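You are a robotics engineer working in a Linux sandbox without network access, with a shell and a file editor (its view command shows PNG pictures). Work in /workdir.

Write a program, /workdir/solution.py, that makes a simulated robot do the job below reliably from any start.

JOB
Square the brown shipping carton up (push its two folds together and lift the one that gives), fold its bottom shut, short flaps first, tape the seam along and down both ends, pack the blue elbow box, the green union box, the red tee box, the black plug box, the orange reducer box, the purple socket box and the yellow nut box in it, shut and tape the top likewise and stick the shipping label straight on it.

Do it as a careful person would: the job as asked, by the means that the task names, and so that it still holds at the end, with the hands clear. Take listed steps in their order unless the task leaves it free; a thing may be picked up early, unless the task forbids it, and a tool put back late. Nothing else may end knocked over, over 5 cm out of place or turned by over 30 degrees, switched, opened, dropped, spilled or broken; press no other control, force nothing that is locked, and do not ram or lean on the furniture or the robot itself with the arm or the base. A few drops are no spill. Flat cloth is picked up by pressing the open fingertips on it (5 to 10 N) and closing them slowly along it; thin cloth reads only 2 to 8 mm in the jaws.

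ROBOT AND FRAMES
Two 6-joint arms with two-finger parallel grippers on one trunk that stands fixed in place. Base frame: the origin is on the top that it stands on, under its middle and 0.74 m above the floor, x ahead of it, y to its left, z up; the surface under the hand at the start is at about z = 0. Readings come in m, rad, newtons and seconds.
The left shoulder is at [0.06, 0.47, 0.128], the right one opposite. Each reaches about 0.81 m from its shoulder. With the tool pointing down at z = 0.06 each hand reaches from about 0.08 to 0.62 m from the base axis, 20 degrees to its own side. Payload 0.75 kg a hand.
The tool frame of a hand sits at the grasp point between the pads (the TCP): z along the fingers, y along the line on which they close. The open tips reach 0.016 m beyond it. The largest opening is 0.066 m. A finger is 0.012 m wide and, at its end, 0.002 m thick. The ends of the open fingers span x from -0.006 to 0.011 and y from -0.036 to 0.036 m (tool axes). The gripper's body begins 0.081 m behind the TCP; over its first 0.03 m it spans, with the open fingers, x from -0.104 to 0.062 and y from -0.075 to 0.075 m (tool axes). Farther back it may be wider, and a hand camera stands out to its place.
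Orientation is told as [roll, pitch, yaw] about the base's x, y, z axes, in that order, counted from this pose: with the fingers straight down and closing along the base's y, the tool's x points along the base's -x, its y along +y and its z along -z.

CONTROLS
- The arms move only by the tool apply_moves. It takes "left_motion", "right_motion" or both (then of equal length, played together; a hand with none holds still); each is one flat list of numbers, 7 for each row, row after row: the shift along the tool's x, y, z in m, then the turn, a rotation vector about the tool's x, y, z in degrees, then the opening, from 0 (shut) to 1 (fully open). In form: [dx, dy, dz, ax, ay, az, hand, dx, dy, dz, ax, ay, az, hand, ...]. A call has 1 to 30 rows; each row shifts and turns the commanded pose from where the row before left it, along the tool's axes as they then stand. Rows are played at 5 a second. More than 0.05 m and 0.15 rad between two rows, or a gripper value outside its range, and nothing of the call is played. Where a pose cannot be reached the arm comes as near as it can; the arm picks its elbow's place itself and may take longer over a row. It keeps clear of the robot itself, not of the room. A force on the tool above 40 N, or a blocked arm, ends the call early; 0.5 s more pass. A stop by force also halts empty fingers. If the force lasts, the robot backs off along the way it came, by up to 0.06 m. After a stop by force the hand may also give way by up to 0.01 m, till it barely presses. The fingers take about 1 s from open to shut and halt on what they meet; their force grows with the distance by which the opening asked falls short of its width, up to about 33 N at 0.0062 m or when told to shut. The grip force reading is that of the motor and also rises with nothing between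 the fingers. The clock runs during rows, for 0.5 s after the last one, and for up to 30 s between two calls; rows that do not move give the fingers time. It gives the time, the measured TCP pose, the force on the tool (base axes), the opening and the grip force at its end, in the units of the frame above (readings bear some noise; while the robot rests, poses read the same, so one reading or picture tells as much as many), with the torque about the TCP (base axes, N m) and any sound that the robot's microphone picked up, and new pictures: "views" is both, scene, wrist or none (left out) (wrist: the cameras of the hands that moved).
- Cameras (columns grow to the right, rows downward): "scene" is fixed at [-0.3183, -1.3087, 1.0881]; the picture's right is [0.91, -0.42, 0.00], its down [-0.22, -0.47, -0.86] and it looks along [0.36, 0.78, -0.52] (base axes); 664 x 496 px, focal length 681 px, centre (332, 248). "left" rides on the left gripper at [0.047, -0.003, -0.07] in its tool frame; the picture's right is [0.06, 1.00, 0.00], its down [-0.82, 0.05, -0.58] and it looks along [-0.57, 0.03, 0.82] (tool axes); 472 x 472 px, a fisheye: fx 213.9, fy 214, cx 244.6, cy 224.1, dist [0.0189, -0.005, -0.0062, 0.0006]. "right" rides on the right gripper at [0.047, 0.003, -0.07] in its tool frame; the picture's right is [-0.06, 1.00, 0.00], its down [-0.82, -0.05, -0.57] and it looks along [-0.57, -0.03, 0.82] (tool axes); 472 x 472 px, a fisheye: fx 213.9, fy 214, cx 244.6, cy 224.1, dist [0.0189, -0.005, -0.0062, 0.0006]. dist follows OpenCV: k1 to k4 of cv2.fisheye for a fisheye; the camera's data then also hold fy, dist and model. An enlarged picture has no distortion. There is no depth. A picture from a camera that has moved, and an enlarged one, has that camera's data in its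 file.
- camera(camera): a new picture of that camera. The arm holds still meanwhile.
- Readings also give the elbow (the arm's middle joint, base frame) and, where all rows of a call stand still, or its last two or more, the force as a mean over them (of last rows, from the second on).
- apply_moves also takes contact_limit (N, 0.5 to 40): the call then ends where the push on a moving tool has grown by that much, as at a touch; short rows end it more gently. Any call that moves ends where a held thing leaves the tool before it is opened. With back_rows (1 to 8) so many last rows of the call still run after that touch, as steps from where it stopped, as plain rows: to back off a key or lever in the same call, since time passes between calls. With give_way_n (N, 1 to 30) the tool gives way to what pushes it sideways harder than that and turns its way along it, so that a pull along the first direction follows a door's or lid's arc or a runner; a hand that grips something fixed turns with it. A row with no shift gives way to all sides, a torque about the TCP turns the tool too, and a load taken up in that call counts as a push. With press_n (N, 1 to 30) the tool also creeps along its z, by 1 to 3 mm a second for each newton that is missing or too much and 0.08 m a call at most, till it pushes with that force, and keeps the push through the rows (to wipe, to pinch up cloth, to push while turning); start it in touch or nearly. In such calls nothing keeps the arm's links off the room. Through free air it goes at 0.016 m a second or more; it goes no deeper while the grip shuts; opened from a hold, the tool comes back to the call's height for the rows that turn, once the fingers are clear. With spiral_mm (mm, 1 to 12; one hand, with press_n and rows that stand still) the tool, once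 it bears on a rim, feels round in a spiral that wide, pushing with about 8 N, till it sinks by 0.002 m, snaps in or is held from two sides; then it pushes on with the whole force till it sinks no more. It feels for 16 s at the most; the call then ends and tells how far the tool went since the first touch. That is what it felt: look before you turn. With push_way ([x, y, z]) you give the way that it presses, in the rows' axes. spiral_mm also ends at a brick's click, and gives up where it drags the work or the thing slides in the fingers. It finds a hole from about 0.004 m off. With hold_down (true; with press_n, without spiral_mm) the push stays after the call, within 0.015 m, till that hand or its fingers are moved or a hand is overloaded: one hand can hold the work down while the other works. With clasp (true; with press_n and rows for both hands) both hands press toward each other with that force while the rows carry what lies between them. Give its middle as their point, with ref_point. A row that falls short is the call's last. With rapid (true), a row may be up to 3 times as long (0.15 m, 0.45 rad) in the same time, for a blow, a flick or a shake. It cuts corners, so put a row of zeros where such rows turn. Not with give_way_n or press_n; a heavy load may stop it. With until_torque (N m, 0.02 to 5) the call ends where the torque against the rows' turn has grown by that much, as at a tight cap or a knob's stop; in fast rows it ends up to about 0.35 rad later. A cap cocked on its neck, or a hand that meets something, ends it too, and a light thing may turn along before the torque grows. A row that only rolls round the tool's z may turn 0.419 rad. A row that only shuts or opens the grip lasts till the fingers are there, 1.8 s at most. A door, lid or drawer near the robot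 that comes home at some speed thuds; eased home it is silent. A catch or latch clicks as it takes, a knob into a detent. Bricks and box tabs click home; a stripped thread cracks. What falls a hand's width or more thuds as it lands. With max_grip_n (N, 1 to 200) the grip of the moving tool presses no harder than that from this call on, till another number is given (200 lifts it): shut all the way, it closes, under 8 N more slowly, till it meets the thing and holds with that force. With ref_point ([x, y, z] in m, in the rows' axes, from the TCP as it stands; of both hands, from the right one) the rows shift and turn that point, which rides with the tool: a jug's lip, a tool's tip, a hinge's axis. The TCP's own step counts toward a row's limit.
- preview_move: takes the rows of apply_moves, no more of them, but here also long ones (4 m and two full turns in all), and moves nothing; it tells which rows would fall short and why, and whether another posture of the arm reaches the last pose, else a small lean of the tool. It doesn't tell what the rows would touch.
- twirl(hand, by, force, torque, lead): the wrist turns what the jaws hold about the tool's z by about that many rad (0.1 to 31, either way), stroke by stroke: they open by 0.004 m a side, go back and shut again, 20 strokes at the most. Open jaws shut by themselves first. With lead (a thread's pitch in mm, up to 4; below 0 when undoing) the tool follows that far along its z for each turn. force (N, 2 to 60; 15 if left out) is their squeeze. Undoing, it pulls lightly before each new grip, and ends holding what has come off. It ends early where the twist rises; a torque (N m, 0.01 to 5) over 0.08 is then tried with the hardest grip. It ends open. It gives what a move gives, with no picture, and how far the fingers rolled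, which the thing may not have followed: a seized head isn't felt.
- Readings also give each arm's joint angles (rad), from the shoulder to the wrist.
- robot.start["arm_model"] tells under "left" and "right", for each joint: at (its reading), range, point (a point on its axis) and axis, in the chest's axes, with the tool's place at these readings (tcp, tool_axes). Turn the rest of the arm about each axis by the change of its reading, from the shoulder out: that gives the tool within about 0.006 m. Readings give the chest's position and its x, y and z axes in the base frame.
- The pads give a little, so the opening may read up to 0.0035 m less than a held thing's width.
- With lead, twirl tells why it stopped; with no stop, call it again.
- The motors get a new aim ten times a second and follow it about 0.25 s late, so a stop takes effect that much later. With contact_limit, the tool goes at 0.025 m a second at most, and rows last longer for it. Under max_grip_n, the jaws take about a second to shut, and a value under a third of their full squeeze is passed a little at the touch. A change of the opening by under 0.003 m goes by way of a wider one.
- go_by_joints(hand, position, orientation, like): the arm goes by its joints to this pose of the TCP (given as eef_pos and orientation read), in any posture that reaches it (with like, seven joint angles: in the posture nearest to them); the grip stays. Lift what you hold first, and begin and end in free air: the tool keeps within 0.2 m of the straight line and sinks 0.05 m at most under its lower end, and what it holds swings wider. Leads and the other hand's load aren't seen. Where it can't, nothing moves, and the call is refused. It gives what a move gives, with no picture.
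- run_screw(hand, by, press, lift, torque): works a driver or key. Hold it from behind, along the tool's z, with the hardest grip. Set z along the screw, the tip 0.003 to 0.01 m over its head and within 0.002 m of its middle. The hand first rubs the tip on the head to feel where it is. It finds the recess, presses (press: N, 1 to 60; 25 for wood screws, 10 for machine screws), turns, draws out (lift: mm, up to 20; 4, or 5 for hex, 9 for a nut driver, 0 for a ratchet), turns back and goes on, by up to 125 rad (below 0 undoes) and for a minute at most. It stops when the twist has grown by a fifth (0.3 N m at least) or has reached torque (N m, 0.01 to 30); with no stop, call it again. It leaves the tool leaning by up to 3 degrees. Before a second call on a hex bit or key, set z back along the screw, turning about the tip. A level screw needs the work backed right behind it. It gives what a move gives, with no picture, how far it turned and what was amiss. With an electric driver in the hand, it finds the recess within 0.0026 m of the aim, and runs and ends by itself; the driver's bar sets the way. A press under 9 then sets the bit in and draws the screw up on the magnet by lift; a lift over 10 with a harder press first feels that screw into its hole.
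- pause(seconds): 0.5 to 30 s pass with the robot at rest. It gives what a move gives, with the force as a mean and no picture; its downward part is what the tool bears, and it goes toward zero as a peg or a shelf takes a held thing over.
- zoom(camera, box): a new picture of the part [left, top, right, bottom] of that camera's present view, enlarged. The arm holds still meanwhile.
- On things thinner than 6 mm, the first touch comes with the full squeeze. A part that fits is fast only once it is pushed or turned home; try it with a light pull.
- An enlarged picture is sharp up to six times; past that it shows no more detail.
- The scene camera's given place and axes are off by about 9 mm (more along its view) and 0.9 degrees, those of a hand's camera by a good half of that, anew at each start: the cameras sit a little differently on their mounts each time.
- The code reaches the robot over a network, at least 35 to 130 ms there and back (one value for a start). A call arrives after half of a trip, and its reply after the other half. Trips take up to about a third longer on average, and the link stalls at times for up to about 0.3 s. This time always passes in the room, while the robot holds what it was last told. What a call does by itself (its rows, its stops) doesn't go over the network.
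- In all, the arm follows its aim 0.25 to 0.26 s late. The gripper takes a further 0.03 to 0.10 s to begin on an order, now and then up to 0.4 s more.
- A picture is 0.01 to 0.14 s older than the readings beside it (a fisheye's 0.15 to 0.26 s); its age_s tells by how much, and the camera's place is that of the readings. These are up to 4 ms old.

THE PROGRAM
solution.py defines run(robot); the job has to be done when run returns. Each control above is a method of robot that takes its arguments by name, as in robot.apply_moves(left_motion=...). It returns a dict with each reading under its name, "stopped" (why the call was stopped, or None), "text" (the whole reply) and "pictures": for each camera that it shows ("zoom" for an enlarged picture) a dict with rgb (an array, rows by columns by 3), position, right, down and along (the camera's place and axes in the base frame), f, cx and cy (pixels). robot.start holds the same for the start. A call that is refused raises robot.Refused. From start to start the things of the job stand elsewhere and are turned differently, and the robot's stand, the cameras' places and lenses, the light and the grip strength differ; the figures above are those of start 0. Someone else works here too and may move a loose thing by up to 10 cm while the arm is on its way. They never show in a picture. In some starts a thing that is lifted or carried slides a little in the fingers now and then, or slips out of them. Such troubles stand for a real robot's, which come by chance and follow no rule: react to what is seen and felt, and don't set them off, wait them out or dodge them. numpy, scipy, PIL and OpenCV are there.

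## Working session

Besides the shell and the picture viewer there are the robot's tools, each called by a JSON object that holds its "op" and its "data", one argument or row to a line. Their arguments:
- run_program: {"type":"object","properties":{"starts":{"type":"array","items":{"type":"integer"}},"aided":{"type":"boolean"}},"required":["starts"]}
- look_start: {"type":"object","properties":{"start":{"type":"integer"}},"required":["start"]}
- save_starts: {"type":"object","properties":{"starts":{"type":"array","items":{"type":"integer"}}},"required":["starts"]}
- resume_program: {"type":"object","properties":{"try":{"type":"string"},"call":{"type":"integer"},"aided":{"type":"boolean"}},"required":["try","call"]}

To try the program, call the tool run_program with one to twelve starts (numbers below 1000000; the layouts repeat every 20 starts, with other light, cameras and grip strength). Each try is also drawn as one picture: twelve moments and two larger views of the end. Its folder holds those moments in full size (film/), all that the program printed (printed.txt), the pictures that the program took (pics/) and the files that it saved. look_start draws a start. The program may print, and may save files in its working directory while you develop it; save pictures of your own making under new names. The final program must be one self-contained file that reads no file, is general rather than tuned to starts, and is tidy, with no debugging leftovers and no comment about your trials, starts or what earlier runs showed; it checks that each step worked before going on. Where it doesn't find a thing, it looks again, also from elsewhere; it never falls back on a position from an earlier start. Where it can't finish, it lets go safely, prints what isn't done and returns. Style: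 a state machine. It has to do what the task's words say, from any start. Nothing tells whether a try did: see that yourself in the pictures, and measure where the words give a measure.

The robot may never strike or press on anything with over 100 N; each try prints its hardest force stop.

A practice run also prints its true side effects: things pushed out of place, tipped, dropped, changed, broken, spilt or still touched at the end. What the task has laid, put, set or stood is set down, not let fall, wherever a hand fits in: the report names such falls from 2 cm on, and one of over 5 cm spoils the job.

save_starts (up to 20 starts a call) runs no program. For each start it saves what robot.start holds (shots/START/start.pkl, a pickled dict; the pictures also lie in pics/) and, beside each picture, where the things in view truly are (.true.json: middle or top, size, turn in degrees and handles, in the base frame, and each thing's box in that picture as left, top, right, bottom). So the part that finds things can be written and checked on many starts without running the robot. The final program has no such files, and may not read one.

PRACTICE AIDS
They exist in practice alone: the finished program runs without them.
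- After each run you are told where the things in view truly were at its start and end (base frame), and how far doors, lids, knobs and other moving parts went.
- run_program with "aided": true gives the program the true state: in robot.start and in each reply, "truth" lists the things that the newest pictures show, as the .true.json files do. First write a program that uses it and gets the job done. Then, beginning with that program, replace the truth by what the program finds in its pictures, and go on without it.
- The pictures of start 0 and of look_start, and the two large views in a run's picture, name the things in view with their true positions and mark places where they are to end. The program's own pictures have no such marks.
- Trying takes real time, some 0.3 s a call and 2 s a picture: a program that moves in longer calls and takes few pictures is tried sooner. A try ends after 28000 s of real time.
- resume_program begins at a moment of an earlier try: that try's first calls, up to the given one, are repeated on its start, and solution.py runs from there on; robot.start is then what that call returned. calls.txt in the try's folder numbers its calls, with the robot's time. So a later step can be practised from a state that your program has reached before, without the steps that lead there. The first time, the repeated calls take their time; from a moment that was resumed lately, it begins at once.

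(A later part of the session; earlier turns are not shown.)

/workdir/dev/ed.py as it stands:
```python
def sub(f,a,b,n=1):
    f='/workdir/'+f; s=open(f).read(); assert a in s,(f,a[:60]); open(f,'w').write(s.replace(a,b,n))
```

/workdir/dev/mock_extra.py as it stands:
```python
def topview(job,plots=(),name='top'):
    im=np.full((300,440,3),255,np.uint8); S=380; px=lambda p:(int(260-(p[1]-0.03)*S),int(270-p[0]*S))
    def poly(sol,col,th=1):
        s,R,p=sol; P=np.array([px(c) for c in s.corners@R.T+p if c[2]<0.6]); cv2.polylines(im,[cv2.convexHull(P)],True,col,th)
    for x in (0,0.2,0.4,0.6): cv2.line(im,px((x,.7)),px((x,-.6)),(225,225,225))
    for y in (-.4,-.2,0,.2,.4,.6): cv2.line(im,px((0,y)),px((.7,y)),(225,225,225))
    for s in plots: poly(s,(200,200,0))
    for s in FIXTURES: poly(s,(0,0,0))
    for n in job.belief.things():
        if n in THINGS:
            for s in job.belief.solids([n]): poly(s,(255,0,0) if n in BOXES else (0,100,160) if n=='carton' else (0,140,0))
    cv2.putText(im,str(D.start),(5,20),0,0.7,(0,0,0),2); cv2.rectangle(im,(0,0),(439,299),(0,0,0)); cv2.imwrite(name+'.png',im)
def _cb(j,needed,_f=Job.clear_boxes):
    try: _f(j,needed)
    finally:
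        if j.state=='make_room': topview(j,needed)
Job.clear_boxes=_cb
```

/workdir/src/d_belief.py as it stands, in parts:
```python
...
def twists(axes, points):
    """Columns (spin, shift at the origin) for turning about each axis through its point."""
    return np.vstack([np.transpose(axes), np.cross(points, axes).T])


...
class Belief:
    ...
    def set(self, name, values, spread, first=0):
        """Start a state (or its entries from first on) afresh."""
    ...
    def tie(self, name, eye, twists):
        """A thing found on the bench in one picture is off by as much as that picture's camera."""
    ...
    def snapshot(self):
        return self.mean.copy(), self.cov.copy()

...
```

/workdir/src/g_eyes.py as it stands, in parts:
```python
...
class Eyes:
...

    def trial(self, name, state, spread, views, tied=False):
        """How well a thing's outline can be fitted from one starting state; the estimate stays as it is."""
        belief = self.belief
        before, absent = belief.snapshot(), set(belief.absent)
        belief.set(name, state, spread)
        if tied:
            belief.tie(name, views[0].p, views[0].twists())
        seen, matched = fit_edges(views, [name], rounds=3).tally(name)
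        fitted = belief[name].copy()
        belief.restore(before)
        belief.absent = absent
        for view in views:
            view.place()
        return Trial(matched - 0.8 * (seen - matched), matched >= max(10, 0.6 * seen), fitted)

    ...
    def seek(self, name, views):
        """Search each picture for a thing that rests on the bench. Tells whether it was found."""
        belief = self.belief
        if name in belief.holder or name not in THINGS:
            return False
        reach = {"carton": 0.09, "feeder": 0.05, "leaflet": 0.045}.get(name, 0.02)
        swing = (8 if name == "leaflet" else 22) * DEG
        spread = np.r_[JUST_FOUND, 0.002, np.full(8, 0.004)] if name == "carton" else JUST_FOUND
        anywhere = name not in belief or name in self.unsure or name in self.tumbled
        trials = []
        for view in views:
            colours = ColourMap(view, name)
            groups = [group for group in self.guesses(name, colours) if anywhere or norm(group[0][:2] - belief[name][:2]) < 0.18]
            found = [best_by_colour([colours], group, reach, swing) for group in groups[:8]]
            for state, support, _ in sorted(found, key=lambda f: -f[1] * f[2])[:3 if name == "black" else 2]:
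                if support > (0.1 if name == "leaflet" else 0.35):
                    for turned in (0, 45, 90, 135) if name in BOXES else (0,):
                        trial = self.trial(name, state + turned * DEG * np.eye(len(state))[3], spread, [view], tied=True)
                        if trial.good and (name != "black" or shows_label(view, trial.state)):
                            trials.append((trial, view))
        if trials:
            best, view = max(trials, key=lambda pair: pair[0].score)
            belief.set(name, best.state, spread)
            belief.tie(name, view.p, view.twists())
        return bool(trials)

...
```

```bash
cd /workdir; python3 - <<'EOF'
import sys; sys.path.insert(0,'dev')
from ed import sub
sub('src/g_eyes.py','''    def trial(self, name, state, spread, views, tied=False):
        """How well a thing's outline can be fitted from one starting state; the estimate stays as it is."""
        belief = self.belief
        before, absent = belief.snapshot(), set(belief.absent)
        belief.set(name, state, spread)
        if tied:
            belief.tie(name, views[0].p, views[0].twists())
''','''    def trial(self, name, state, spread, views, alone=False):
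        """How well a thing's outline can be fitted from one starting state; the estimate stays as it is."""
        belief = self.belief
        before, absent = belief.snapshot(), set(belief.absent)
        if alone:
            belief.cov[:] = 0
        belief.set(name, state, spread)
''')
sub('src/g_eyes.py','[view], tied=True)','[view], alone=True)')
EOF
cat dev/gunlib.py; cat dev/e22.py
```

```text
ROLLER=np.array([0.1415,-0.0495,0]); GRIP=np.array([-0.05,-0.017,0])
def gunpose(g,Gexp):
    from scipy.optimize import least_squares
    h=np.array(g['handles'][0])-g['centre']
    def res(w):
        G=rv(w)@Gexp
        ext=np.abs(G[2])@np.array(g['size'])
        return [*((G@[-0.093,-0.017,0]-h)/0.0005),(np.degrees(np.arccos(G[2,2]))-g['tilt'])/0.3,(ext-(g['foot_top_z'][1]-g['foot_top_z'][0]))/0.0005,
            np.hypot(G[0,0],G[1,0])*np.sin(np.arctan2(G[1,0],G[0,0])-g['yaw']*D)/0.005,*(w/0.3),w@Gexp[:,0]/0.02]
    return np.array(g['centre']),rv(least_squares(res,np.zeros(3)).x)@Gexp
class Gun:
    def __init__(s,b): s.b=b; s.Rt=R0.copy(); s.t=R0.T@(ROLLER-GRIP)
    def true(s):
        g=s.b.truth().get('red tape gun'); p,R=s.b.pose('right')
        c,G=gunpose(g,R@s.Rt); return c+G@ROLLER,G
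    def learn(s):
        P,G=s.true(); p,R=s.b.pose('right'); s.Rt=R.T@G; s.t=R.T@(P-p)
    def at(s,P,G):
        R=G@s.Rt.T; return (np.asarray(P)-R@s.t,R)
    def log(s,tag,U):
        b=s.b
        try: P,G=s.true(); x=(P.round(4),np.degrees(rlog(G@U.T)).round(1))
        except Exception: x=None
        b.say(tag,'#%d'%b.r._n,x,(b.err('right')*1000).round(),b.last['right_width'],b.last['right_contact_force'],[l for l in b.last['text'].split('\n') if 'sound' in l or 'hear' in l],[n for n in b.truth() if 'tape' in n and 'gun' not in n])
    def pick(s,yawfix=-5,g=None):
        b=s.b; g=g or b.truth(b.r.camera(camera='scene'))['red tape gun']; G=Rz((g['yaw']+yawfix)*D); c=np.array([*g['centre'][:2],0.029])
        R=G@R0; P=c+Rz(g['yaw']*D)@GRIP
        b.hop('right',P+0.1*Z,R)
        b.mv(right=[(P+0.05*Z,R,0.7),(P,R,0.7),(P,R,0),(P,R,0)])
        b.mv(right=[(P+0.03*Z,R),(P+0.1*Z,Rx(35*D)@Ry(10*D)@R)],step=0.02)
U=np.column_stack([-Z,[1,0,0],[0,-1,0]])

def Ut(t,fwd=0): return rv(np.cross(Z,t)*fwd*D)@np.column_stack([-Z,-t,np.cross(Z,t)])
def holdpose(m,e1,s,f,dz=0,r=0.055,pitch=40,zh=0.1777):
    w,z=arcpt(f,r,0.003); R=frame(e1*np.cos(pitch*D)-Z*np.sin(pitch*D),np.cross(Z,e1))
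    return (tip(m+(s-0.112)*e1+(zh+z+dz+0.004)*Z,R),R,min(1,(2*(0.077-w)-0.003)/0.066))
def glog(b,c,g,tag):
    c.true(); m=c.mid()*[1,1,0]; e1=unit(c.R[:,0]*[1,1,0]); e2=np.cross(Z,e1)
    try: P,G=g.true(); x='s%.0f w%.0f z%.0f'%((P-m)@e1*1000,(P-m)@e2*1000,P[2]*1000),np.degrees(np.array([e1,e2,Z])@rlog(G@Ut(-e1).T)).round()
    except Exception: x=None
    T=b.truth()
    b.say(tag,'#%d'%b.r._n,(c.mid()*1000).round(),'u%.0f'%np.degrees(np.arctan2(e1[1],e1[0])),[c.flap.get(k) for k in ('front bottom','back bottom')],x,'r',(b.err('right')*1000).round(),'w%.1f'%(b.last['right_width']*1000),'l',(b.err('left')*1000).round(),[l for l in b.last['text'].split('\n') if not l.startswith(('left','right','chest','time'))],[n for n in T if 'tape' in n and 'gun' not in n])

def lookat(C,P,up=Z):
    a=unit(np.asarray(P)-C); y=unit(np.cross(a,up)); dn=np.cross(a,y); z=0.82*a-0.57*dn; R=frame(z,y)
    return np.asarray(C)-R@[0.047,0,-0.07],R
def pickB(b,g,centre,yaw,lam=25):
    G=Rz(yaw*D); grip=np.array([-0.053,-0.017,0]); P=np.array([*centre[:2],0.029])+G@grip; R=G@Ry(lam*D)@R0@FLIP
    q=ik('right',P,R); q[5]=np.clip(q[5],-2.99,2.99); sg=np.sign(q[5]); R1=fk('right',q)[1]; b.say('pick q',q,np.degrees(rlog(R1@R.T)))
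    g.Rt=R.T@G; g.t=R.T@G@(ROLLER-grip); R=R1
    b.mv(right=[(None,None,0.7)]); b.hop('right',P-0.1*R[:,2],R,q)
    b.mv(right=[(P-0.04*R[:,2],R,0.7),(P,R,0.7),(P,R,0),(P,R,0)]); LOAD['right']=0.35
    Rr=max((rv(G[:,0]*k*40*D)@Ry(8*D)@R for k in (1,-1)),key=lambda M:margin(ik('right',P+0.06*Z,M,q))*(sg*ik('right',P+0.06*Z,M,q)[5]>0))
    g.way=[(P+0.15*Z,Rr),(P+0.06*Z,Rr),(P+0.004*Z,R)]; g.qup=ik('right',*g.way[0],q)
    b.mv(right=g.way[::-1],step=0.015)
def stroke(b,c,g,top):
    m=c.mid()*[1,1,0]; e1=unit(c.R[:,0]*[1,1,0]); e2=np.cross(Z,e1); t=-e1; zt=top+0.012
    def go(*P,step=0.008):
        b.mv(right=[g.at(m+s*e1+(zt+z)*Z,Ut(t,f)) for s,z,f in P],step=step,turn=0.07); glog(b,c,g,P[-1])
    b.hop2('right',*g.at(m+0.19*e1+(zt+0.06)*Z,Ut(t)),np.array([0.6,0,2,0,-0.7,0])); b.say(b.q['right'])
    H=lambda f,dz=0:holdpose(m,e1,0.11,f,dz,pitch=60,zh=top-0.002)
    b.mv(left=[(None,None,1)]); b.hop('left',*H(51,0.05)[:2])
    b.mv(left=[H(51,0.01),H(51),H(70),H(90),H(90,-0.012)],step=0.008); c.log('held','scene'); glog(b,c,g,'hover'); g.learn()
    go((0.16,0,0),(0.15,-0.052,0),step=0.02); g.learn(); save(b,c,'pre',g=(g.Rt,g.t,g.way,g.qup))
    go((0.126,-0.052,0),(0.104,-0.052,0)); go((0.106,-0.02,0)); go((0.112,-0.006,0)); go((0.112,0.003,0),(0.10,0,0),(0.075,-0.012,0)); b.zm(m+0.1*e1+(top-0.03)*Z,0.1)
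    b.mv(left=[H(90,0.02),H(90,0.05)],step=0.02)
    A=m+0.02*e1+0.058*e2+top*Z; R=frame(aim(-100,45),e1); mg,F,q=best('left',[(tip(A+0.06*Z+0.04*e2,R),R),(tip(A,R),R)]); R=R@F
    b.hop('left',tip(A+0.06*Z+0.06*e2,R),R,q); b.mv(left=[(None,None,0)])
    go((-0.08,-0.012,0))
    b.mv(left=[(tip(A+0.02*Z,R),),(tip(A-0.014*Z,R),)],step=0.012); c.log('anchor','scene'); save(b,c,'anchor',g=(g.Rt,g.t,g.way,g.qup))
    go((-0.105,-0.012,15)); go((-0.114,-0.008,35)); go((-0.116,-0.012,50)); go((-0.114,-0.03,58)); go((-0.112,-0.07,58))
    for f in (50,42,34,26):
        go((-0.112,-0.07,f))
        if 'snap' in b.last['text']: break
    go((-0.16,-0.06,40),(-0.16,0.04,20),(-0.05,0.1,0),step=0.02)
    b.mv(left=[(tip(A+0.06*Z,R),)]); b.hop('left',*lookat(np.array([0.3,0.28,0.28]),m-0.114*e1+(top-0.13)*Z))
    cam=b.r.camera(camera='left')['pictures']['left']; zoom_at(b,'left',cam,m-0.114*e1+(top-0.02)*Z,0.1)
def putback(b,g):
    b.hop2('right',*g.way[0],g.qup); b.mv(right=g.way[1:],step=0.015); LOAD['right']=0; p,R=g.way[-1]
    b.mv(right=[(p-0.004*Z,),(None,None,0.7),(None,None,0.7),(p-0.1*R[:,2],)],step=0.02); b.hop('right',np.array([0.3,-0.36,0.25]),R0)
def run(robot):
    b=Bot2(robot); c=Carton(b); more=load(b,c,'045_start4/anchor'); g=Gun(b); g.Rt,g.t,g.way,g.qup=more['g']; LOAD['right']=0.35; c.log('','scene'); top=0.1797
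    m=c.mid()*[1,1,0]; e1=unit(c.R[:,0]*[1,1,0]); e2=np.cross(Z,e1); t=-e1; zt=top+0.012
    def go(*P,step=0.008):
        b.mv(right=[g.at(m+s*e1+(zt+z)*Z,Ut(t,f)) for s,z,f in P],step=step,turn=0.07); glog(b,c,g,P[-1])
    go((-0.105,-0.012,12)); go((-0.12,-0.011,18)); go((-0.127,-0.013,28)); go((-0.125,-0.016,42)); go((-0.116,-0.022,55)); go((-0.11,-0.04,56)); go((-0.11,-0.07,56))
    for f in (50,42,34,26):
        go((-0.11,-0.07,f))
        if 'snap' in b.last['text']: break
    go((-0.16,-0.06,40),(-0.16,0.04,20),(-0.05,0.1,0),step=0.02)
    b.hop2('right',*g.way[0],g.qup)
    b.mv(left=[(b.des['left'][0]+0.07*Z,)],step=0.015); b.hop('left',*lookat(np.array([0.3,0.28,0.28]),m-0.114*e1+(top-0.13)*Z))
    cam=b.r.camera(camera='left')['pictures']['left']; zoom_at(b,'left',cam,m-0.114*e1+(top-0.02)*Z,0.1)
    putback(b,g); b.zm(c.mid()+0.05*Z,0.15); c.log('end','scene'); save(b,c,'taped')
```

```bash
cd /workdir; cat src/j_boxes.py; cat dev/e30.py; sed -n 60,117p src/b_arm.py
```

```text
# ---------------------------------------------------------------- carrying the small boxes

IN_HAND = np.array([0.003, 0.002, 0.003, 3 * DEG, 3 * DEG, 3 * DEG])
SET_DOWN = np.array([0.003, 0.003, 0.0005, 4 * DEG, 0.002, 0.002])
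OFF_CENTRE, FINGER_ROOM = 0.008, 0.092


def plot(centre, yaw, length, width):
    """A rectangle of the bench, as a tall placed solid."""
    return cuboid(length, width, 1.0, ""), turn(2, yaw), np.asarray(centre[:3]) * FLAT


def rim(length, width, z, count=14):
    """Points round a level rectangle."""
    corners = np.array(rectangle(-length / 2, length / 2, -width / 2, width / 2, z))
    return np.vstack([np.linspace(a, b, count, endpoint=False) for a, b in zip(corners, np.roll(corners, -1, axis=0))])


def gaps_to(points, solids):
    """Distance of each point from the nearest of the placed solids' bounding boxes (negative inside)."""
    least = np.inf
    for solid, R, p in solids:
        outside = np.abs((np.atleast_2d(points) - p) @ R) - solid.half
        least = np.minimum(least, np.linalg.norm(np.maximum(outside, 0), axis=1) + np.minimum(outside.max(axis=1), 0))
    return least


def stance(R):
    """For a box with axes R: which axis is upright, which is the shorter level one, and the axes set exactly level."""
    upright = int(np.abs(R[2]).argmax())
    up = R[:, upright] * np.sign(R[2, upright])
    tilt = cross(up, Z)
    return upright, 1 if upright == 2 else 2, rot(unit(tilt) * np.arcsin(norm(tilt))) @ R


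class Carrying(Surveying):
    def holding(self, name, p, R, opening=0.0):
        """The pose of the hand that brings the thing it holds to a place."""
        state = self.belief[name]
        tool_R = R @ attitude(state).T
        return Pose(p - tool_R @ state[:3], tool_R, opening)

    def box_grip(self, name, side, lean, opening):
        p, R = self.belief.pose(name)
        upright, narrow, level = stance(R)
        down = frame(-Z, side * level[:, narrow])
        tool_R = down @ turn(1, lean * DEG)
        point = p + (BOX_SIZE[upright] / 2 - 0.002 - abs(lean) * 0.0002) * Z - OFF_CENTRE * down[:, 0]
        return {"hover": [Pose(point - 0.075 * tool_R[:, 2], tool_R, opening)],
                "down": [Pose(point - 0.03 * tool_R[:, 2], tool_R, opening), Pose(point, tool_R, opening)],
                "lift": [Pose(point + 0.085 * Z, tool_R, 0.0)]}

    def box_grips(self, leans):
        return [(abs(lean) / 40 + 30 * (FULL_OPENING - opening), side, lean, opening)
                for side in (1, -1) for lean in leans for opening in (FULL_OPENING, 0.056)]

    def can_grip_upright(self, name):
        options = self.options(lambda _, *variant: self.box_grip(name, *variant), {"left": self.box_grips([0])})
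        rated = self.arms.rate("left", options["left"], Room(self.arms, "left", touch=[name], other=False))
        return bool(rated) and rated[0].score > 0.1

    def pick_box(self, name, leans=(0,), hand="left"):
        arms, belief = self.arms, self.belief
        if name in self.eyes.unsure:
            self.inspect(name, [hand])
        script = self.prepare(name, lambda _, *variant: self.box_grip(name, *variant), {hand: self.box_grips(leans)})
        size = BOX_SIZE[stance(belief.pose(name)[1])[1]]
        script.run("down", step=0.015, slack=0.007)
        arms.grip(**{hand: 0.0})
        if not size - 0.007 < arms.width(hand) < size + 0.003:
            arms.grip(**{hand: FULL_OPENING})
            self.eyes.unsure.add(name)
            self.eyes.tumbled.add(name)
            raise Trouble(f"the {name} box was missed")
        arms.hold(name, hand, IN_HAND)
        script.run("lift", step=0.02)
        self.check_held(name)

    def check_held(self, name):
        """See how a thing sits in the fingers now."""
        self.belief.loosen(name, IN_HAND * [1, 0.2, 1, 0.3, 0.3, 3])
        self.eyes.study([self.eyes.look(self.belief.holder[name])])

    def box_placing(self, name, spot, R):
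        """Stages that set the held box down with its middle over a spot, turned as R."""
        hand = self.belief.holder[name]
        place = self.holding(name, spot + (BOX_SIZE[stance(R)[0]] / 2 + 0.002) * Z, R)
        opened = min(FULL_OPENING, self.arms.width(hand) + 0.013)
        return {"hover": [Pose(place.p + 0.085 * Z, place.R, 0.0)],
                "down": [Pose(place.p + 0.02 * Z, place.R, 0.0), place],
                "open": [Pose(place.p, place.R, opened)] * 2,
                "leave": [Pose(place.p + 0.085 * Z, place.R, opened)]}

    def free_spots(self, name, needed):
        """Places (x, y, azimuth) for a box, off the needed plots and with room for the fingers; snug ones come first."""
        belief = self.belief
        places = np.array(list(itertools.product(np.arange(0.04, 0.58, 0.015), np.arange(0.1, 0.545, 0.015), range(0, 180, 30))))
        reach = np.linalg.norm(places[:, :2] - SHOULDER["left"][:2], axis=1)
        places, reach = (values[(reach > 0.2) & (reach < 0.52)] for values in (places, reach))
        others = [n for n in belief.things() if n in THINGS and n != name]
        solids = belief.solids(others) + FIXTURES
        for other in set(others) & set(BOXES):
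            p, R = belief.pose(other)
            needed = needed + [plot(p, azimuth_of(R[:, stance(R)[1]]) * DEG, FINGER_ROOM, 0.03)]

        def room(points, solids):
            spread = points @ turn(2, places[:, 2] * DEG).transpose(0, 2, 1) + (places * FLAT)[:, None]
            return gaps_to(spread.reshape(-1, 3), solids).reshape(len(places), -1).min(axis=1)

        gap = np.minimum(room(rim(*BOX_SIZE[:2], 0.02, 3), solids + needed), room(rim(0.03, FINGER_ROOM, 0.02, 3), solids))
        moved = np.linalg.norm(places[:, :2] - belief.pose(name)[0][:2], axis=1)
        cost = 0.2 * moved + 2 * np.abs(gap - 0.012) + 2 * np.maximum(np.abs(reach - 0.35) - 0.1, 0)
        return [places[i] for i in np.argsort(cost) if gap[i] > 0.007]

    def park_box(self, name, needed):
        """Set the held box down on the bench, where it is out of the way and easy to take up again."""
        hand = self.belief.holder[name]
        _, narrow, level = stance(self.belief.pose(name)[1])
        level = turn(2, (90 - azimuth_of(level[:, narrow])) * DEG) @ level

        def maker(_, place, turned):
            return self.box_placing(name, place * FLAT, turn(2, (place[2] + turned) * DEG) @ level)

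        places = self.free_spots(name, needed)[:400]
        for first in range(0, len(places), 20):
            variants = {hand: [(0.01 * k, place, turned) for k, place in enumerate(places[first:first + 20]) for turned in (0, 180)]}
            try:
                choices = self.arms.choose(self.options(maker, variants), other=False)
            except Trouble:
                continue
            self.go(choices)
            self.check_held(name)
            script = self.script(maker, {hand: choices[hand].option[2]})
            script.run("down", step=0.015)
            self.set_free(name)
            script.run("open", "leave", step=0.025)
            self.eyes.study([self.eyes.look(hand)])
            return
        raise Trouble(f"there is no room for the {name} box")

    def set_free(self, name, floor=0.0):
        """The held box will now rest level on the floor under it."""
        self.belief.let_go(name, SET_DOWN)
        p, R = self.belief.pose(name)
        upright, _, level = stance(R)
        self.belief.set(name, as_state(p * FLAT + (floor + BOX_SIZE[upright] / 2) * Z, level @ turn(1, 1e-3)), SET_DOWN)

    def box_gap(self, name, plots):
        p, R = self.belief.pose(name)
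        return gaps_to(p + MODELS[name].solids[0].corners @ R.T, plots).min()

    def clear_boxes(self, needed):
        """Carry away every box that lies on the needed plots."""
        for _ in range(2 * len(BOXES)):
            name = self.belief.held_by("left")
            if name is None:
                loose = [n for n in BOXES if n not in self.packed]
                in_the_way = [n for n in loose if self.box_gap(n, needed) < 0.002]
                if not in_the_way:
                    return
                name = max(in_the_way, key=lambda n: self.belief[n][1])
                self.pick_box(name, leans=(0, 20, -20, 40, -40))
            self.park_box(name, needed)
        raise Trouble("the bench does not get clear")


def llog(b,tag,P=None,cam='scene'):
    r=b.r.camera(camera='left'); zoom_at(b,'left',r['pictures']['left'],P,0.09); L=b.truth(r).get('shipping label') or b.truth().get('shipping label')
    b.say(tag,'#%d'%b.r._n,L and (L['centre'],L['yaw'],L['tilt'],L['foot_top_z']),(b.err('right')*1000).round(),(b.err('left')*1000).round(),b.last['right_width'],[l for l in b.last['text'].split('\n') if not l.startswith(('left','right','chest','time'))])
def llog(b,tag,P):
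    r=b.r.camera(camera='scene'); b.zm(P,0.09); L=b.truth(r).get('shipping label') or b.truth().get('shipping label')
    b.say(tag,'#%d'%b.r._n,L and (L['centre'],L['yaw'],L['tilt'],L['foot_top_z']),(b.err('right')*1000).round(),(b.err('left')*1000).round(),b.last['right_contact_force'],[l for l in b.last['text'].split('\n') if not l.startswith(('left','right','chest','time'))])
def run(robot):
    b=Bot2(robot); c=Carton(b); load(b,c,'056_start4/laid'); c.log('','scene'); top=0.1797
    m=c.mid()*[1,1,0]; e1=unit(c.R[:,0]*[1,1,0]); e2=np.cross(Z,e1); az=np.degrees(np.arctan2(-e1[1],-e1[0])); C=m+0.034*e2+top*Z
    R=frame(aim(az-15+3,25),Z)@FLIP; at=lambda s,z:(tip(C+s*e1+z*Z,R),R)
    RL=frame(aim(az-180-20,60),e2); L=lambda s,z,w=0:(tip(C+s*e1+w*e2+z*Z,RL),RL,0.3)
    b.mv(left=[(None,None,0.3)]); b.hop2('left',*L(-0.045,0.06)[:2],b.q['left'])
    b.mv(left=[L(-0.045,0.02),L(-0.045,-0.006)],step=0.01); llog(b,'far',C)
    b.mv(left=[L(-0.045,0.02),L(-0.005,0.02),L(-0.005,-0.008)],step=0.01); llog(b,'mid',C)
    b.mv(right=[(at(0.047,0.012)[0],None,0.25),(None,None,0.25),(None,None,0.25)]); llog(b,'open',C)
    b.mv(right=[at(0.07,0.012)],step=0.006); llog(b,'back',C)
    b.mv(right=[at(0.1,0.012)],step=0.008); llog(b,'back',C)
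    b.mv(right=[at(0.13,0.06)]); llog(b,'up',C); save(b,c,'released')
    b.mv(left=[L(-0.005,0.025),L(0.04,0.03),L(0.04,-0.006)],step=0.01); llog(b,'near',C)
    b.mv(left=[L(0.04,0.03),L(-0.05,0.1)]); b.hop2('right',np.array([0.3,-0.38,0.3]),frame(aim(40,30),Z)@FLIP,b.q['right']); llog(b,'end',C)
    b.last=b.r.pause(seconds=10); llog(b,'end',C)
              (0.9, wrist + R @ [-0.01, 0, 0.08], 5), (load, tcp + R @ [0.07, 0, -0.03], 5)]
    torques = np.zeros(6)
    for j, pivot in enumerate((shoulder, shoulder, elbow, wrist, wrist, wrist)):
        moment = sum(mass * (centre - pivot) for mass, centre, last in masses if last >= j)
        axis = frames[j][:, JOINT_AXES[j]]
        torques[j] = 9.81 * (moment[0] * axis[1] - moment[1] * axis[0])
    return torques


def joint_lag(torques, way):
    """How far the joints come to rest from their aim, by load and last direction of travel."""
    t = torques
    rising = np.array([-4, -4.3 + t[1], -6.5 + 0.83 * t[2], -5, -5.5 + 6 * t[4], -4.5])
    falling = np.array([4, 11.1 + 4.7 * t[1], 1.2 + 3.8 * t[2], 5, 5.8 + 6 * t[4], 4.2])
    return (rising * (1 + way) + falling * (1 - way)) / 2000


FINGER_BALLS = np.array([[0.004, 0.002, 0.010, 0.006], [0.004, 0.007, -0.008, 0.011],
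                         [0.004, 0.015, -0.032, 0.018], [0.004, 0.021, -0.06, 0.023]])
BODY_BALLS = np.array([[0, 0.055, -0.1, 0.021], [0, -0.055, -0.1, 0.021], [0, 0.02, -0.104, 0.025],
                       [0, -0.02, -0.104, 0.025], [0.044, 0, -0.088, 0.019], [-0.045, 0, -0.11, 0.027],
                       [-0.079, 0, -0.108, 0.026], [0, 0, -0.148, 0.037]])
UPPER_BALLS, ARM_BALLS, FINGERS, LOAD = 3, 10, slice(10, 18), slice(26, None)


def arm_balls(hand, q, opening, carried=()):
    """Balls (x, y, z, radius) that cover an arm, its hand and what it holds, for an array of postures."""
    elbow, wrist, tcp, frames = links(hand, np.atleast_2d(q))
    own = np.vstack([FINGER_BALLS, FINGER_BALLS * [1, -1, 1, 1], BODY_BALLS, *carried])
    apart = np.outer(np.r_[[0.5] * 4, [-0.5] * 4, np.zeros(len(own) - 8)], Y)
    local = own[:, :3] + np.reshape(opening, (-1, 1, 1)) * apart
    centres = [SHOULDER[hand] + t * frames[1][..., 2] for t in (0.09, 0.16, 0.23)]
    centres += [elbow + frames[1] @ [-0.04, side, 0] for side in (-0.022, 0.022)]
    centres += [elbow + t * (wrist - elbow) for t in np.linspace(0.12, 1, 5)]
    centres = np.concatenate([np.stack(centres, axis=1), tcp[:, None] + local @ frames[5].transpose(0, 2, 1)], axis=1)
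    radii = np.r_[0.03, 0.028, 0.028, 0.04, 0.04, 0.04, 0.033, 0.033, 0.036, 0.04, own[:, 3]]
    return np.concatenate([centres, np.broadcast_to(radii[:, None], centres.shape[:2] + (1,))], axis=2)


def ball_gaps(a, b):
    """Least gap between two sets of balls, per posture."""
    gaps = np.linalg.norm(a[:, :, None, :3] - b[:, None, :, :3], axis=3) - a[:, :, None, 3] - b[:, None, :, 3]
    return gaps.min(axis=(1, 2))


def read_pose(reply, hand):
    roll, pitch, yaw = reply[hand + "_orientation"]
    R = turn(2, yaw) @ turn(1, pitch) @ turn(0, roll) @ FINGERS_DOWN
    return np.array(reply[hand + "_eef_pos"], float), R


def read_joints(reply, hand):
    q = np.array(reply[hand + "_joint angles"], float)[[0, 1, 3, 4, 5, 6]]
    if hand == "left":
        q[[0, 3, 5]] *= -1
    return q
```

```bash
cd /workdir; cat dev/e28.py | head -40; cat dev/e29.py | tail -22; cat dev/mock2.py
```

```text
def llog(b,tag,P=None,cam='scene'):
    r=b.r.camera(camera='left'); zoom_at(b,'left',r['pictures']['left'],P,0.09); L=b.truth(r).get('shipping label') or b.truth().get('shipping label')
    b.say(tag,'#%d'%b.r._n,L and (L['centre'],L['yaw'],L['tilt'],L['foot_top_z']),(b.err('right')*1000).round(),(b.err('left')*1000).round(),b.last['right_width'],[l for l in b.last['text'].split('\n') if not l.startswith(('left','right','chest','time'))])
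def run(robot):
    b=Bot2(robot); c=Carton(b); load(b,c,'046_start4/taped'); c.log('','scene')
    d=aim(32,0); E=np.array([0.102,-0.268,0.075])-0.057*d; pt=25; z=aim(17,pt); R=frame(z,Z); G=E+0.016*d
    path=[(tip(G-0.05*d+0.06*Z,R),R),(tip(G-0.035*d,R),R),(tip(G,R),R)]
    R=R@FLIP; q=ik('right',path[0][0],R); b.say(q)
    b.mv(left=[(None,None,1)]); b.hop2('left',*lookat(np.array([0.13,0.04,0.27]),E-0.1*Z),b.q['left'])
    b.mv(right=[(None,None,0.5)]); b.jgo('right',[ik('right',np.array([0.2,-0.36,0.27]),R0),ik('right',tip(G-0.02*d+0.15*Z,R),R,q)])
    b.mv(right=[(p,R) for p,_ in path[:2]]); llog(b,'pre',E); b.r.camera(camera='right')
    b.mv(right=[(path[2][0],),(None,None,0),(None,None,0)],step=0.01); llog(b,'pinched',E); b.r.camera(camera='right'); save(b,c,'pinched'); assert np.linalg.norm(b.err('right'))<0.015
    for k,(x,h) in enumerate(((-0.005,0.015),(-0.02,0.03),(-0.04,0.05),(-0.04,0.09),(0,0.15))):
        b.mv(right=[(tip(G+x*d+h*Z,R),)],step=0.008); llog(b,k,E+h*Z+0.03*d)
    b.r.camera(camera='right'); save(b,c,'peeled')
def llog(b,tag,P=None,cam='scene'):
    r=b.r.camera(camera='left'); zoom_at(b,'left',r['pictures']['left'],P,0.09); L=b.truth(r).get('shipping label') or b.truth().get('shipping label')
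    b.say(tag,'#%d'%b.r._n,L and (L['centre'],L['yaw'],L['tilt'],L['foot_top_z']),(b.err('right')*1000).round(),(b.err('left')*1000).round(),b.last['right_width'],[l for l in b.last['text'].split('\n') if not l.startswith(('left','right','chest','time'))])
def run(robot):
    b=Bot2(robot); c=Carton(b); load(b,c,'055_start4/peeled'); c.log('','scene'); top=0.1797
    m=c.mid()*[1,1,0]; e1=unit(c.R[:,0]*[1,1,0]); e2=np.cross(Z,e1); az=np.degrees(np.arctan2(-e1[1],-e1[0])); C=m+0.034*e2+top*Z
    R=frame(aim(az-15+3,25),Z)@FLIP; at=lambda s,z:(tip(C+s*e1+z*Z,R),R)
    b.hop2('left',*lookat(np.array([0.45,0.17,0.3]),C-0.08*Z),b.q['left'])
    q=ik('right',*at(0.03,0.12),np.array([0.5,0,1.6,-2,-1.2,0])); b.say(q); p,R1=b.des['right'][:2]
    b.mv(right=[(p+0.08*Z,)]); b.jgo('right',[np.array([1.3,-0.3,1.6,-1.3,0.3,0.5]),np.array([0.6,-0.1,1.5,-1.8,-0.9,0.2]),q]); llog(b,'hover',C+0.04*Z)
    for s,z in ((0.022,0.07),(0.036,0.045),(0.045,0.02),(0.047,0.008)):
        b.mv(right=[at(s,z)],step=0.01); llog(b,z,C+0.02*Z)
    save(b,c,'laid')
    b.mv(right=[(at(0.047,0.016)[0],None,0.25),(None,None,0.25),(None,None,0.25)]); llog(b,'open',C+0.02*Z)
    b.mv(right=[at(0.07,0.018)],step=0.008); llog(b,'back',C+0.02*Z)
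    b.mv(right=[at(0.11,0.03)],step=0.008); llog(b,'back',C+0.02*Z)
    b.mv(right=[at(0.11,0.1)]); llog(b,'up',C+0.02*Z); save(b,c,'released')
"""kinematic mock: python3 dev/mock2.py start..."""
import sys,os,glob,json,pickle
os.environ['OPENBLAS_NUM_THREADS']='1'
for _f in sorted(glob.glob('/workdir/src/[a-z]_*.py')): exec(compile(open(_f).read(),_f,'exec'))
class Refused(Exception): pass
class Mock:
    mock=1; Refused=Refused
    def __init__(s,n):
        s.number=n; s.start=pickle.load(open(f'/workdir/shots/{n}/start.pkl','rb')); s.q={h:read_joints(s.start,h) for h in HANDS}; s.cmd={h:read_pose(s.start,h) for h in HANDS}; s.o={h:0.066 for h in HANDS}; s.t=0
    def reply(s):
        r={'stopped':None,'text':'heard: rip snap' if D.job.state.startswith('tape') else '','time_s':s.t}
        for h in HANDS:
            q=D.job.arms.aim[h]; p,R=forward(h,q); st=as_state(p,R@FINGERS_DOWN); w=s.o[h]; fn=[f.name for f in traceback.extract_stack()]
            if w<0.001:
                held=D.job.belief.held_by(h)
                w=0.04 if held in BOXES or 'pick_box' in fn and h=='left' else 0.022 if held=='gun' or 'pick_gun' in fn and h=='right' else 0.003 if 'stand_up' in fn else 0
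            r.update({h+'_eef_pos':p,h+'_orientation':st[[4,5,3]],h+'_width':w,h+'_contact_force':[0,0,0],h+'_joint angles':np.insert(q*([-1,1,1,-1,1,-1] if h=='left' else 1),2,0)})
        return r
    def apply_moves(s,**k):
        for h in HANDS:
            if h+'_motion' in k:
                m=np.reshape(k[h+'_motion'],(-1,7)); assert len(m)<=30 and np.linalg.norm(m[:,:3],axis=1).max()<=0.05 and np.linalg.norm(m[:,3:6],axis=1).max()*DEG<=0.15; s.o[h]=m[-1,6]*0.066; n=len(m)
        s.t+=n*0.2+0.6; return s.reply()
    def pause(s,seconds): s.t+=seconds; return s.reply()
    def go_by_joints(s,**k): return s.reply()
class Yes(Match):
    def confirms(s,*a,**k): return True
    def tally(s,*a,**k): return 100,100
def mstudy(s,views,**k): D.spy.pics+=len(views); s.unsure.clear(); return Yes()
def msurvey(j):
    n=D.start; T={}; rng=np.random.default_rng(n+D.cfg.get('seed',0)); b=j.belief
    for f in glob.glob(f'/workdir/shots/{n}/pics/*.true.json'): T.update({t['name']:t for t in json.load(open(f))['things']})
    for h in HANDS: b[h][:]=rng.normal(size=30)*ARM_SPREAD*0.8
    L=T['shipping label']; y=L['yaw']; b.set('feeder',[*(np.array(L['centre'])+0.026*heading(y+90))[:2],0.0365,y*DEG,0,0],JUST_FOUND)
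    g=T.get('red tape gun',dict(centre=[0.4,-0.45,0.029],yaw=rng.uniform(-13,22))); b.set('gun',[*g['centre'],g['yaw']*DEG,0,0],JUST_FOUND)
    c=T[PRE]; m=np.array(c['centre'])+0.075*heading(c['yaw']); b.set('carton',lying_carton(m,c['yaw']*DEG,2*DEG),np.full(15,0.001))
    far=placed(rim(0.37,0.254,0),place_of(b['carton']))[:,0].max(); b.set('leaflet',[max(0.47,far+0.015,*[t['centre'][0]+0.05 for n_,t in T.items() if n_.endswith('box') and t['centre'][1]<0.25]),0.03,0,0,0,30*DEG],JUST_FOUND)
    for k,name in enumerate(BOXES):
        t=next((t for n_,t in T.items() if n_.startswith(name) and n_.endswith('box')),None)
        if t: b.set(name,[*t['centre'],t['yaw']*DEG,0,0],JUST_FOUND)
    for name in BOXES:
        if name not in b:
            b.set(name,[0.1,0.25,0.018,1,0,0],JUST_FOUND); b[name][[0,1,3]]=j.free_spots(name,[plot(BENCH_MIDDLE,0,0.1,0.1)])[0]*[1,1,DEG]
    j.arms.walls[1]=[.63,.585,.635,.585,.585,.635,.635,.635,.605,.635,.635,.585,.635,.635,.635,.585,.685,.628,.635,.585][n]-0.002
    j.rest(*HANDS)
snap=lambda *a,**k:None
Eyes.look=Eyes.close_up=lambda s,*a,**k:None; Eyes.study=mstudy; Job.survey=msurvey; Handwork.bear_down=lambda *a,**k:None
exec(open('/workdir/dev/mock_extra.py').read())
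for n in map(int,sys.argv[1:]):
    os.makedirs(f'/workdir/tmp/mock/start{n}',exist_ok=True); os.chdir(f'/workdir/tmp/mock/start{n}'); t=time.process_time()
    r=Mock(n); print('--',n,end=' '); run(r); print('t%.0f cpu%.0f pics%d calls%d'%(r.t,time.process_time()-t,D.spy.pics,D.spy.n),dict(D.job.failures),flush=True)
```

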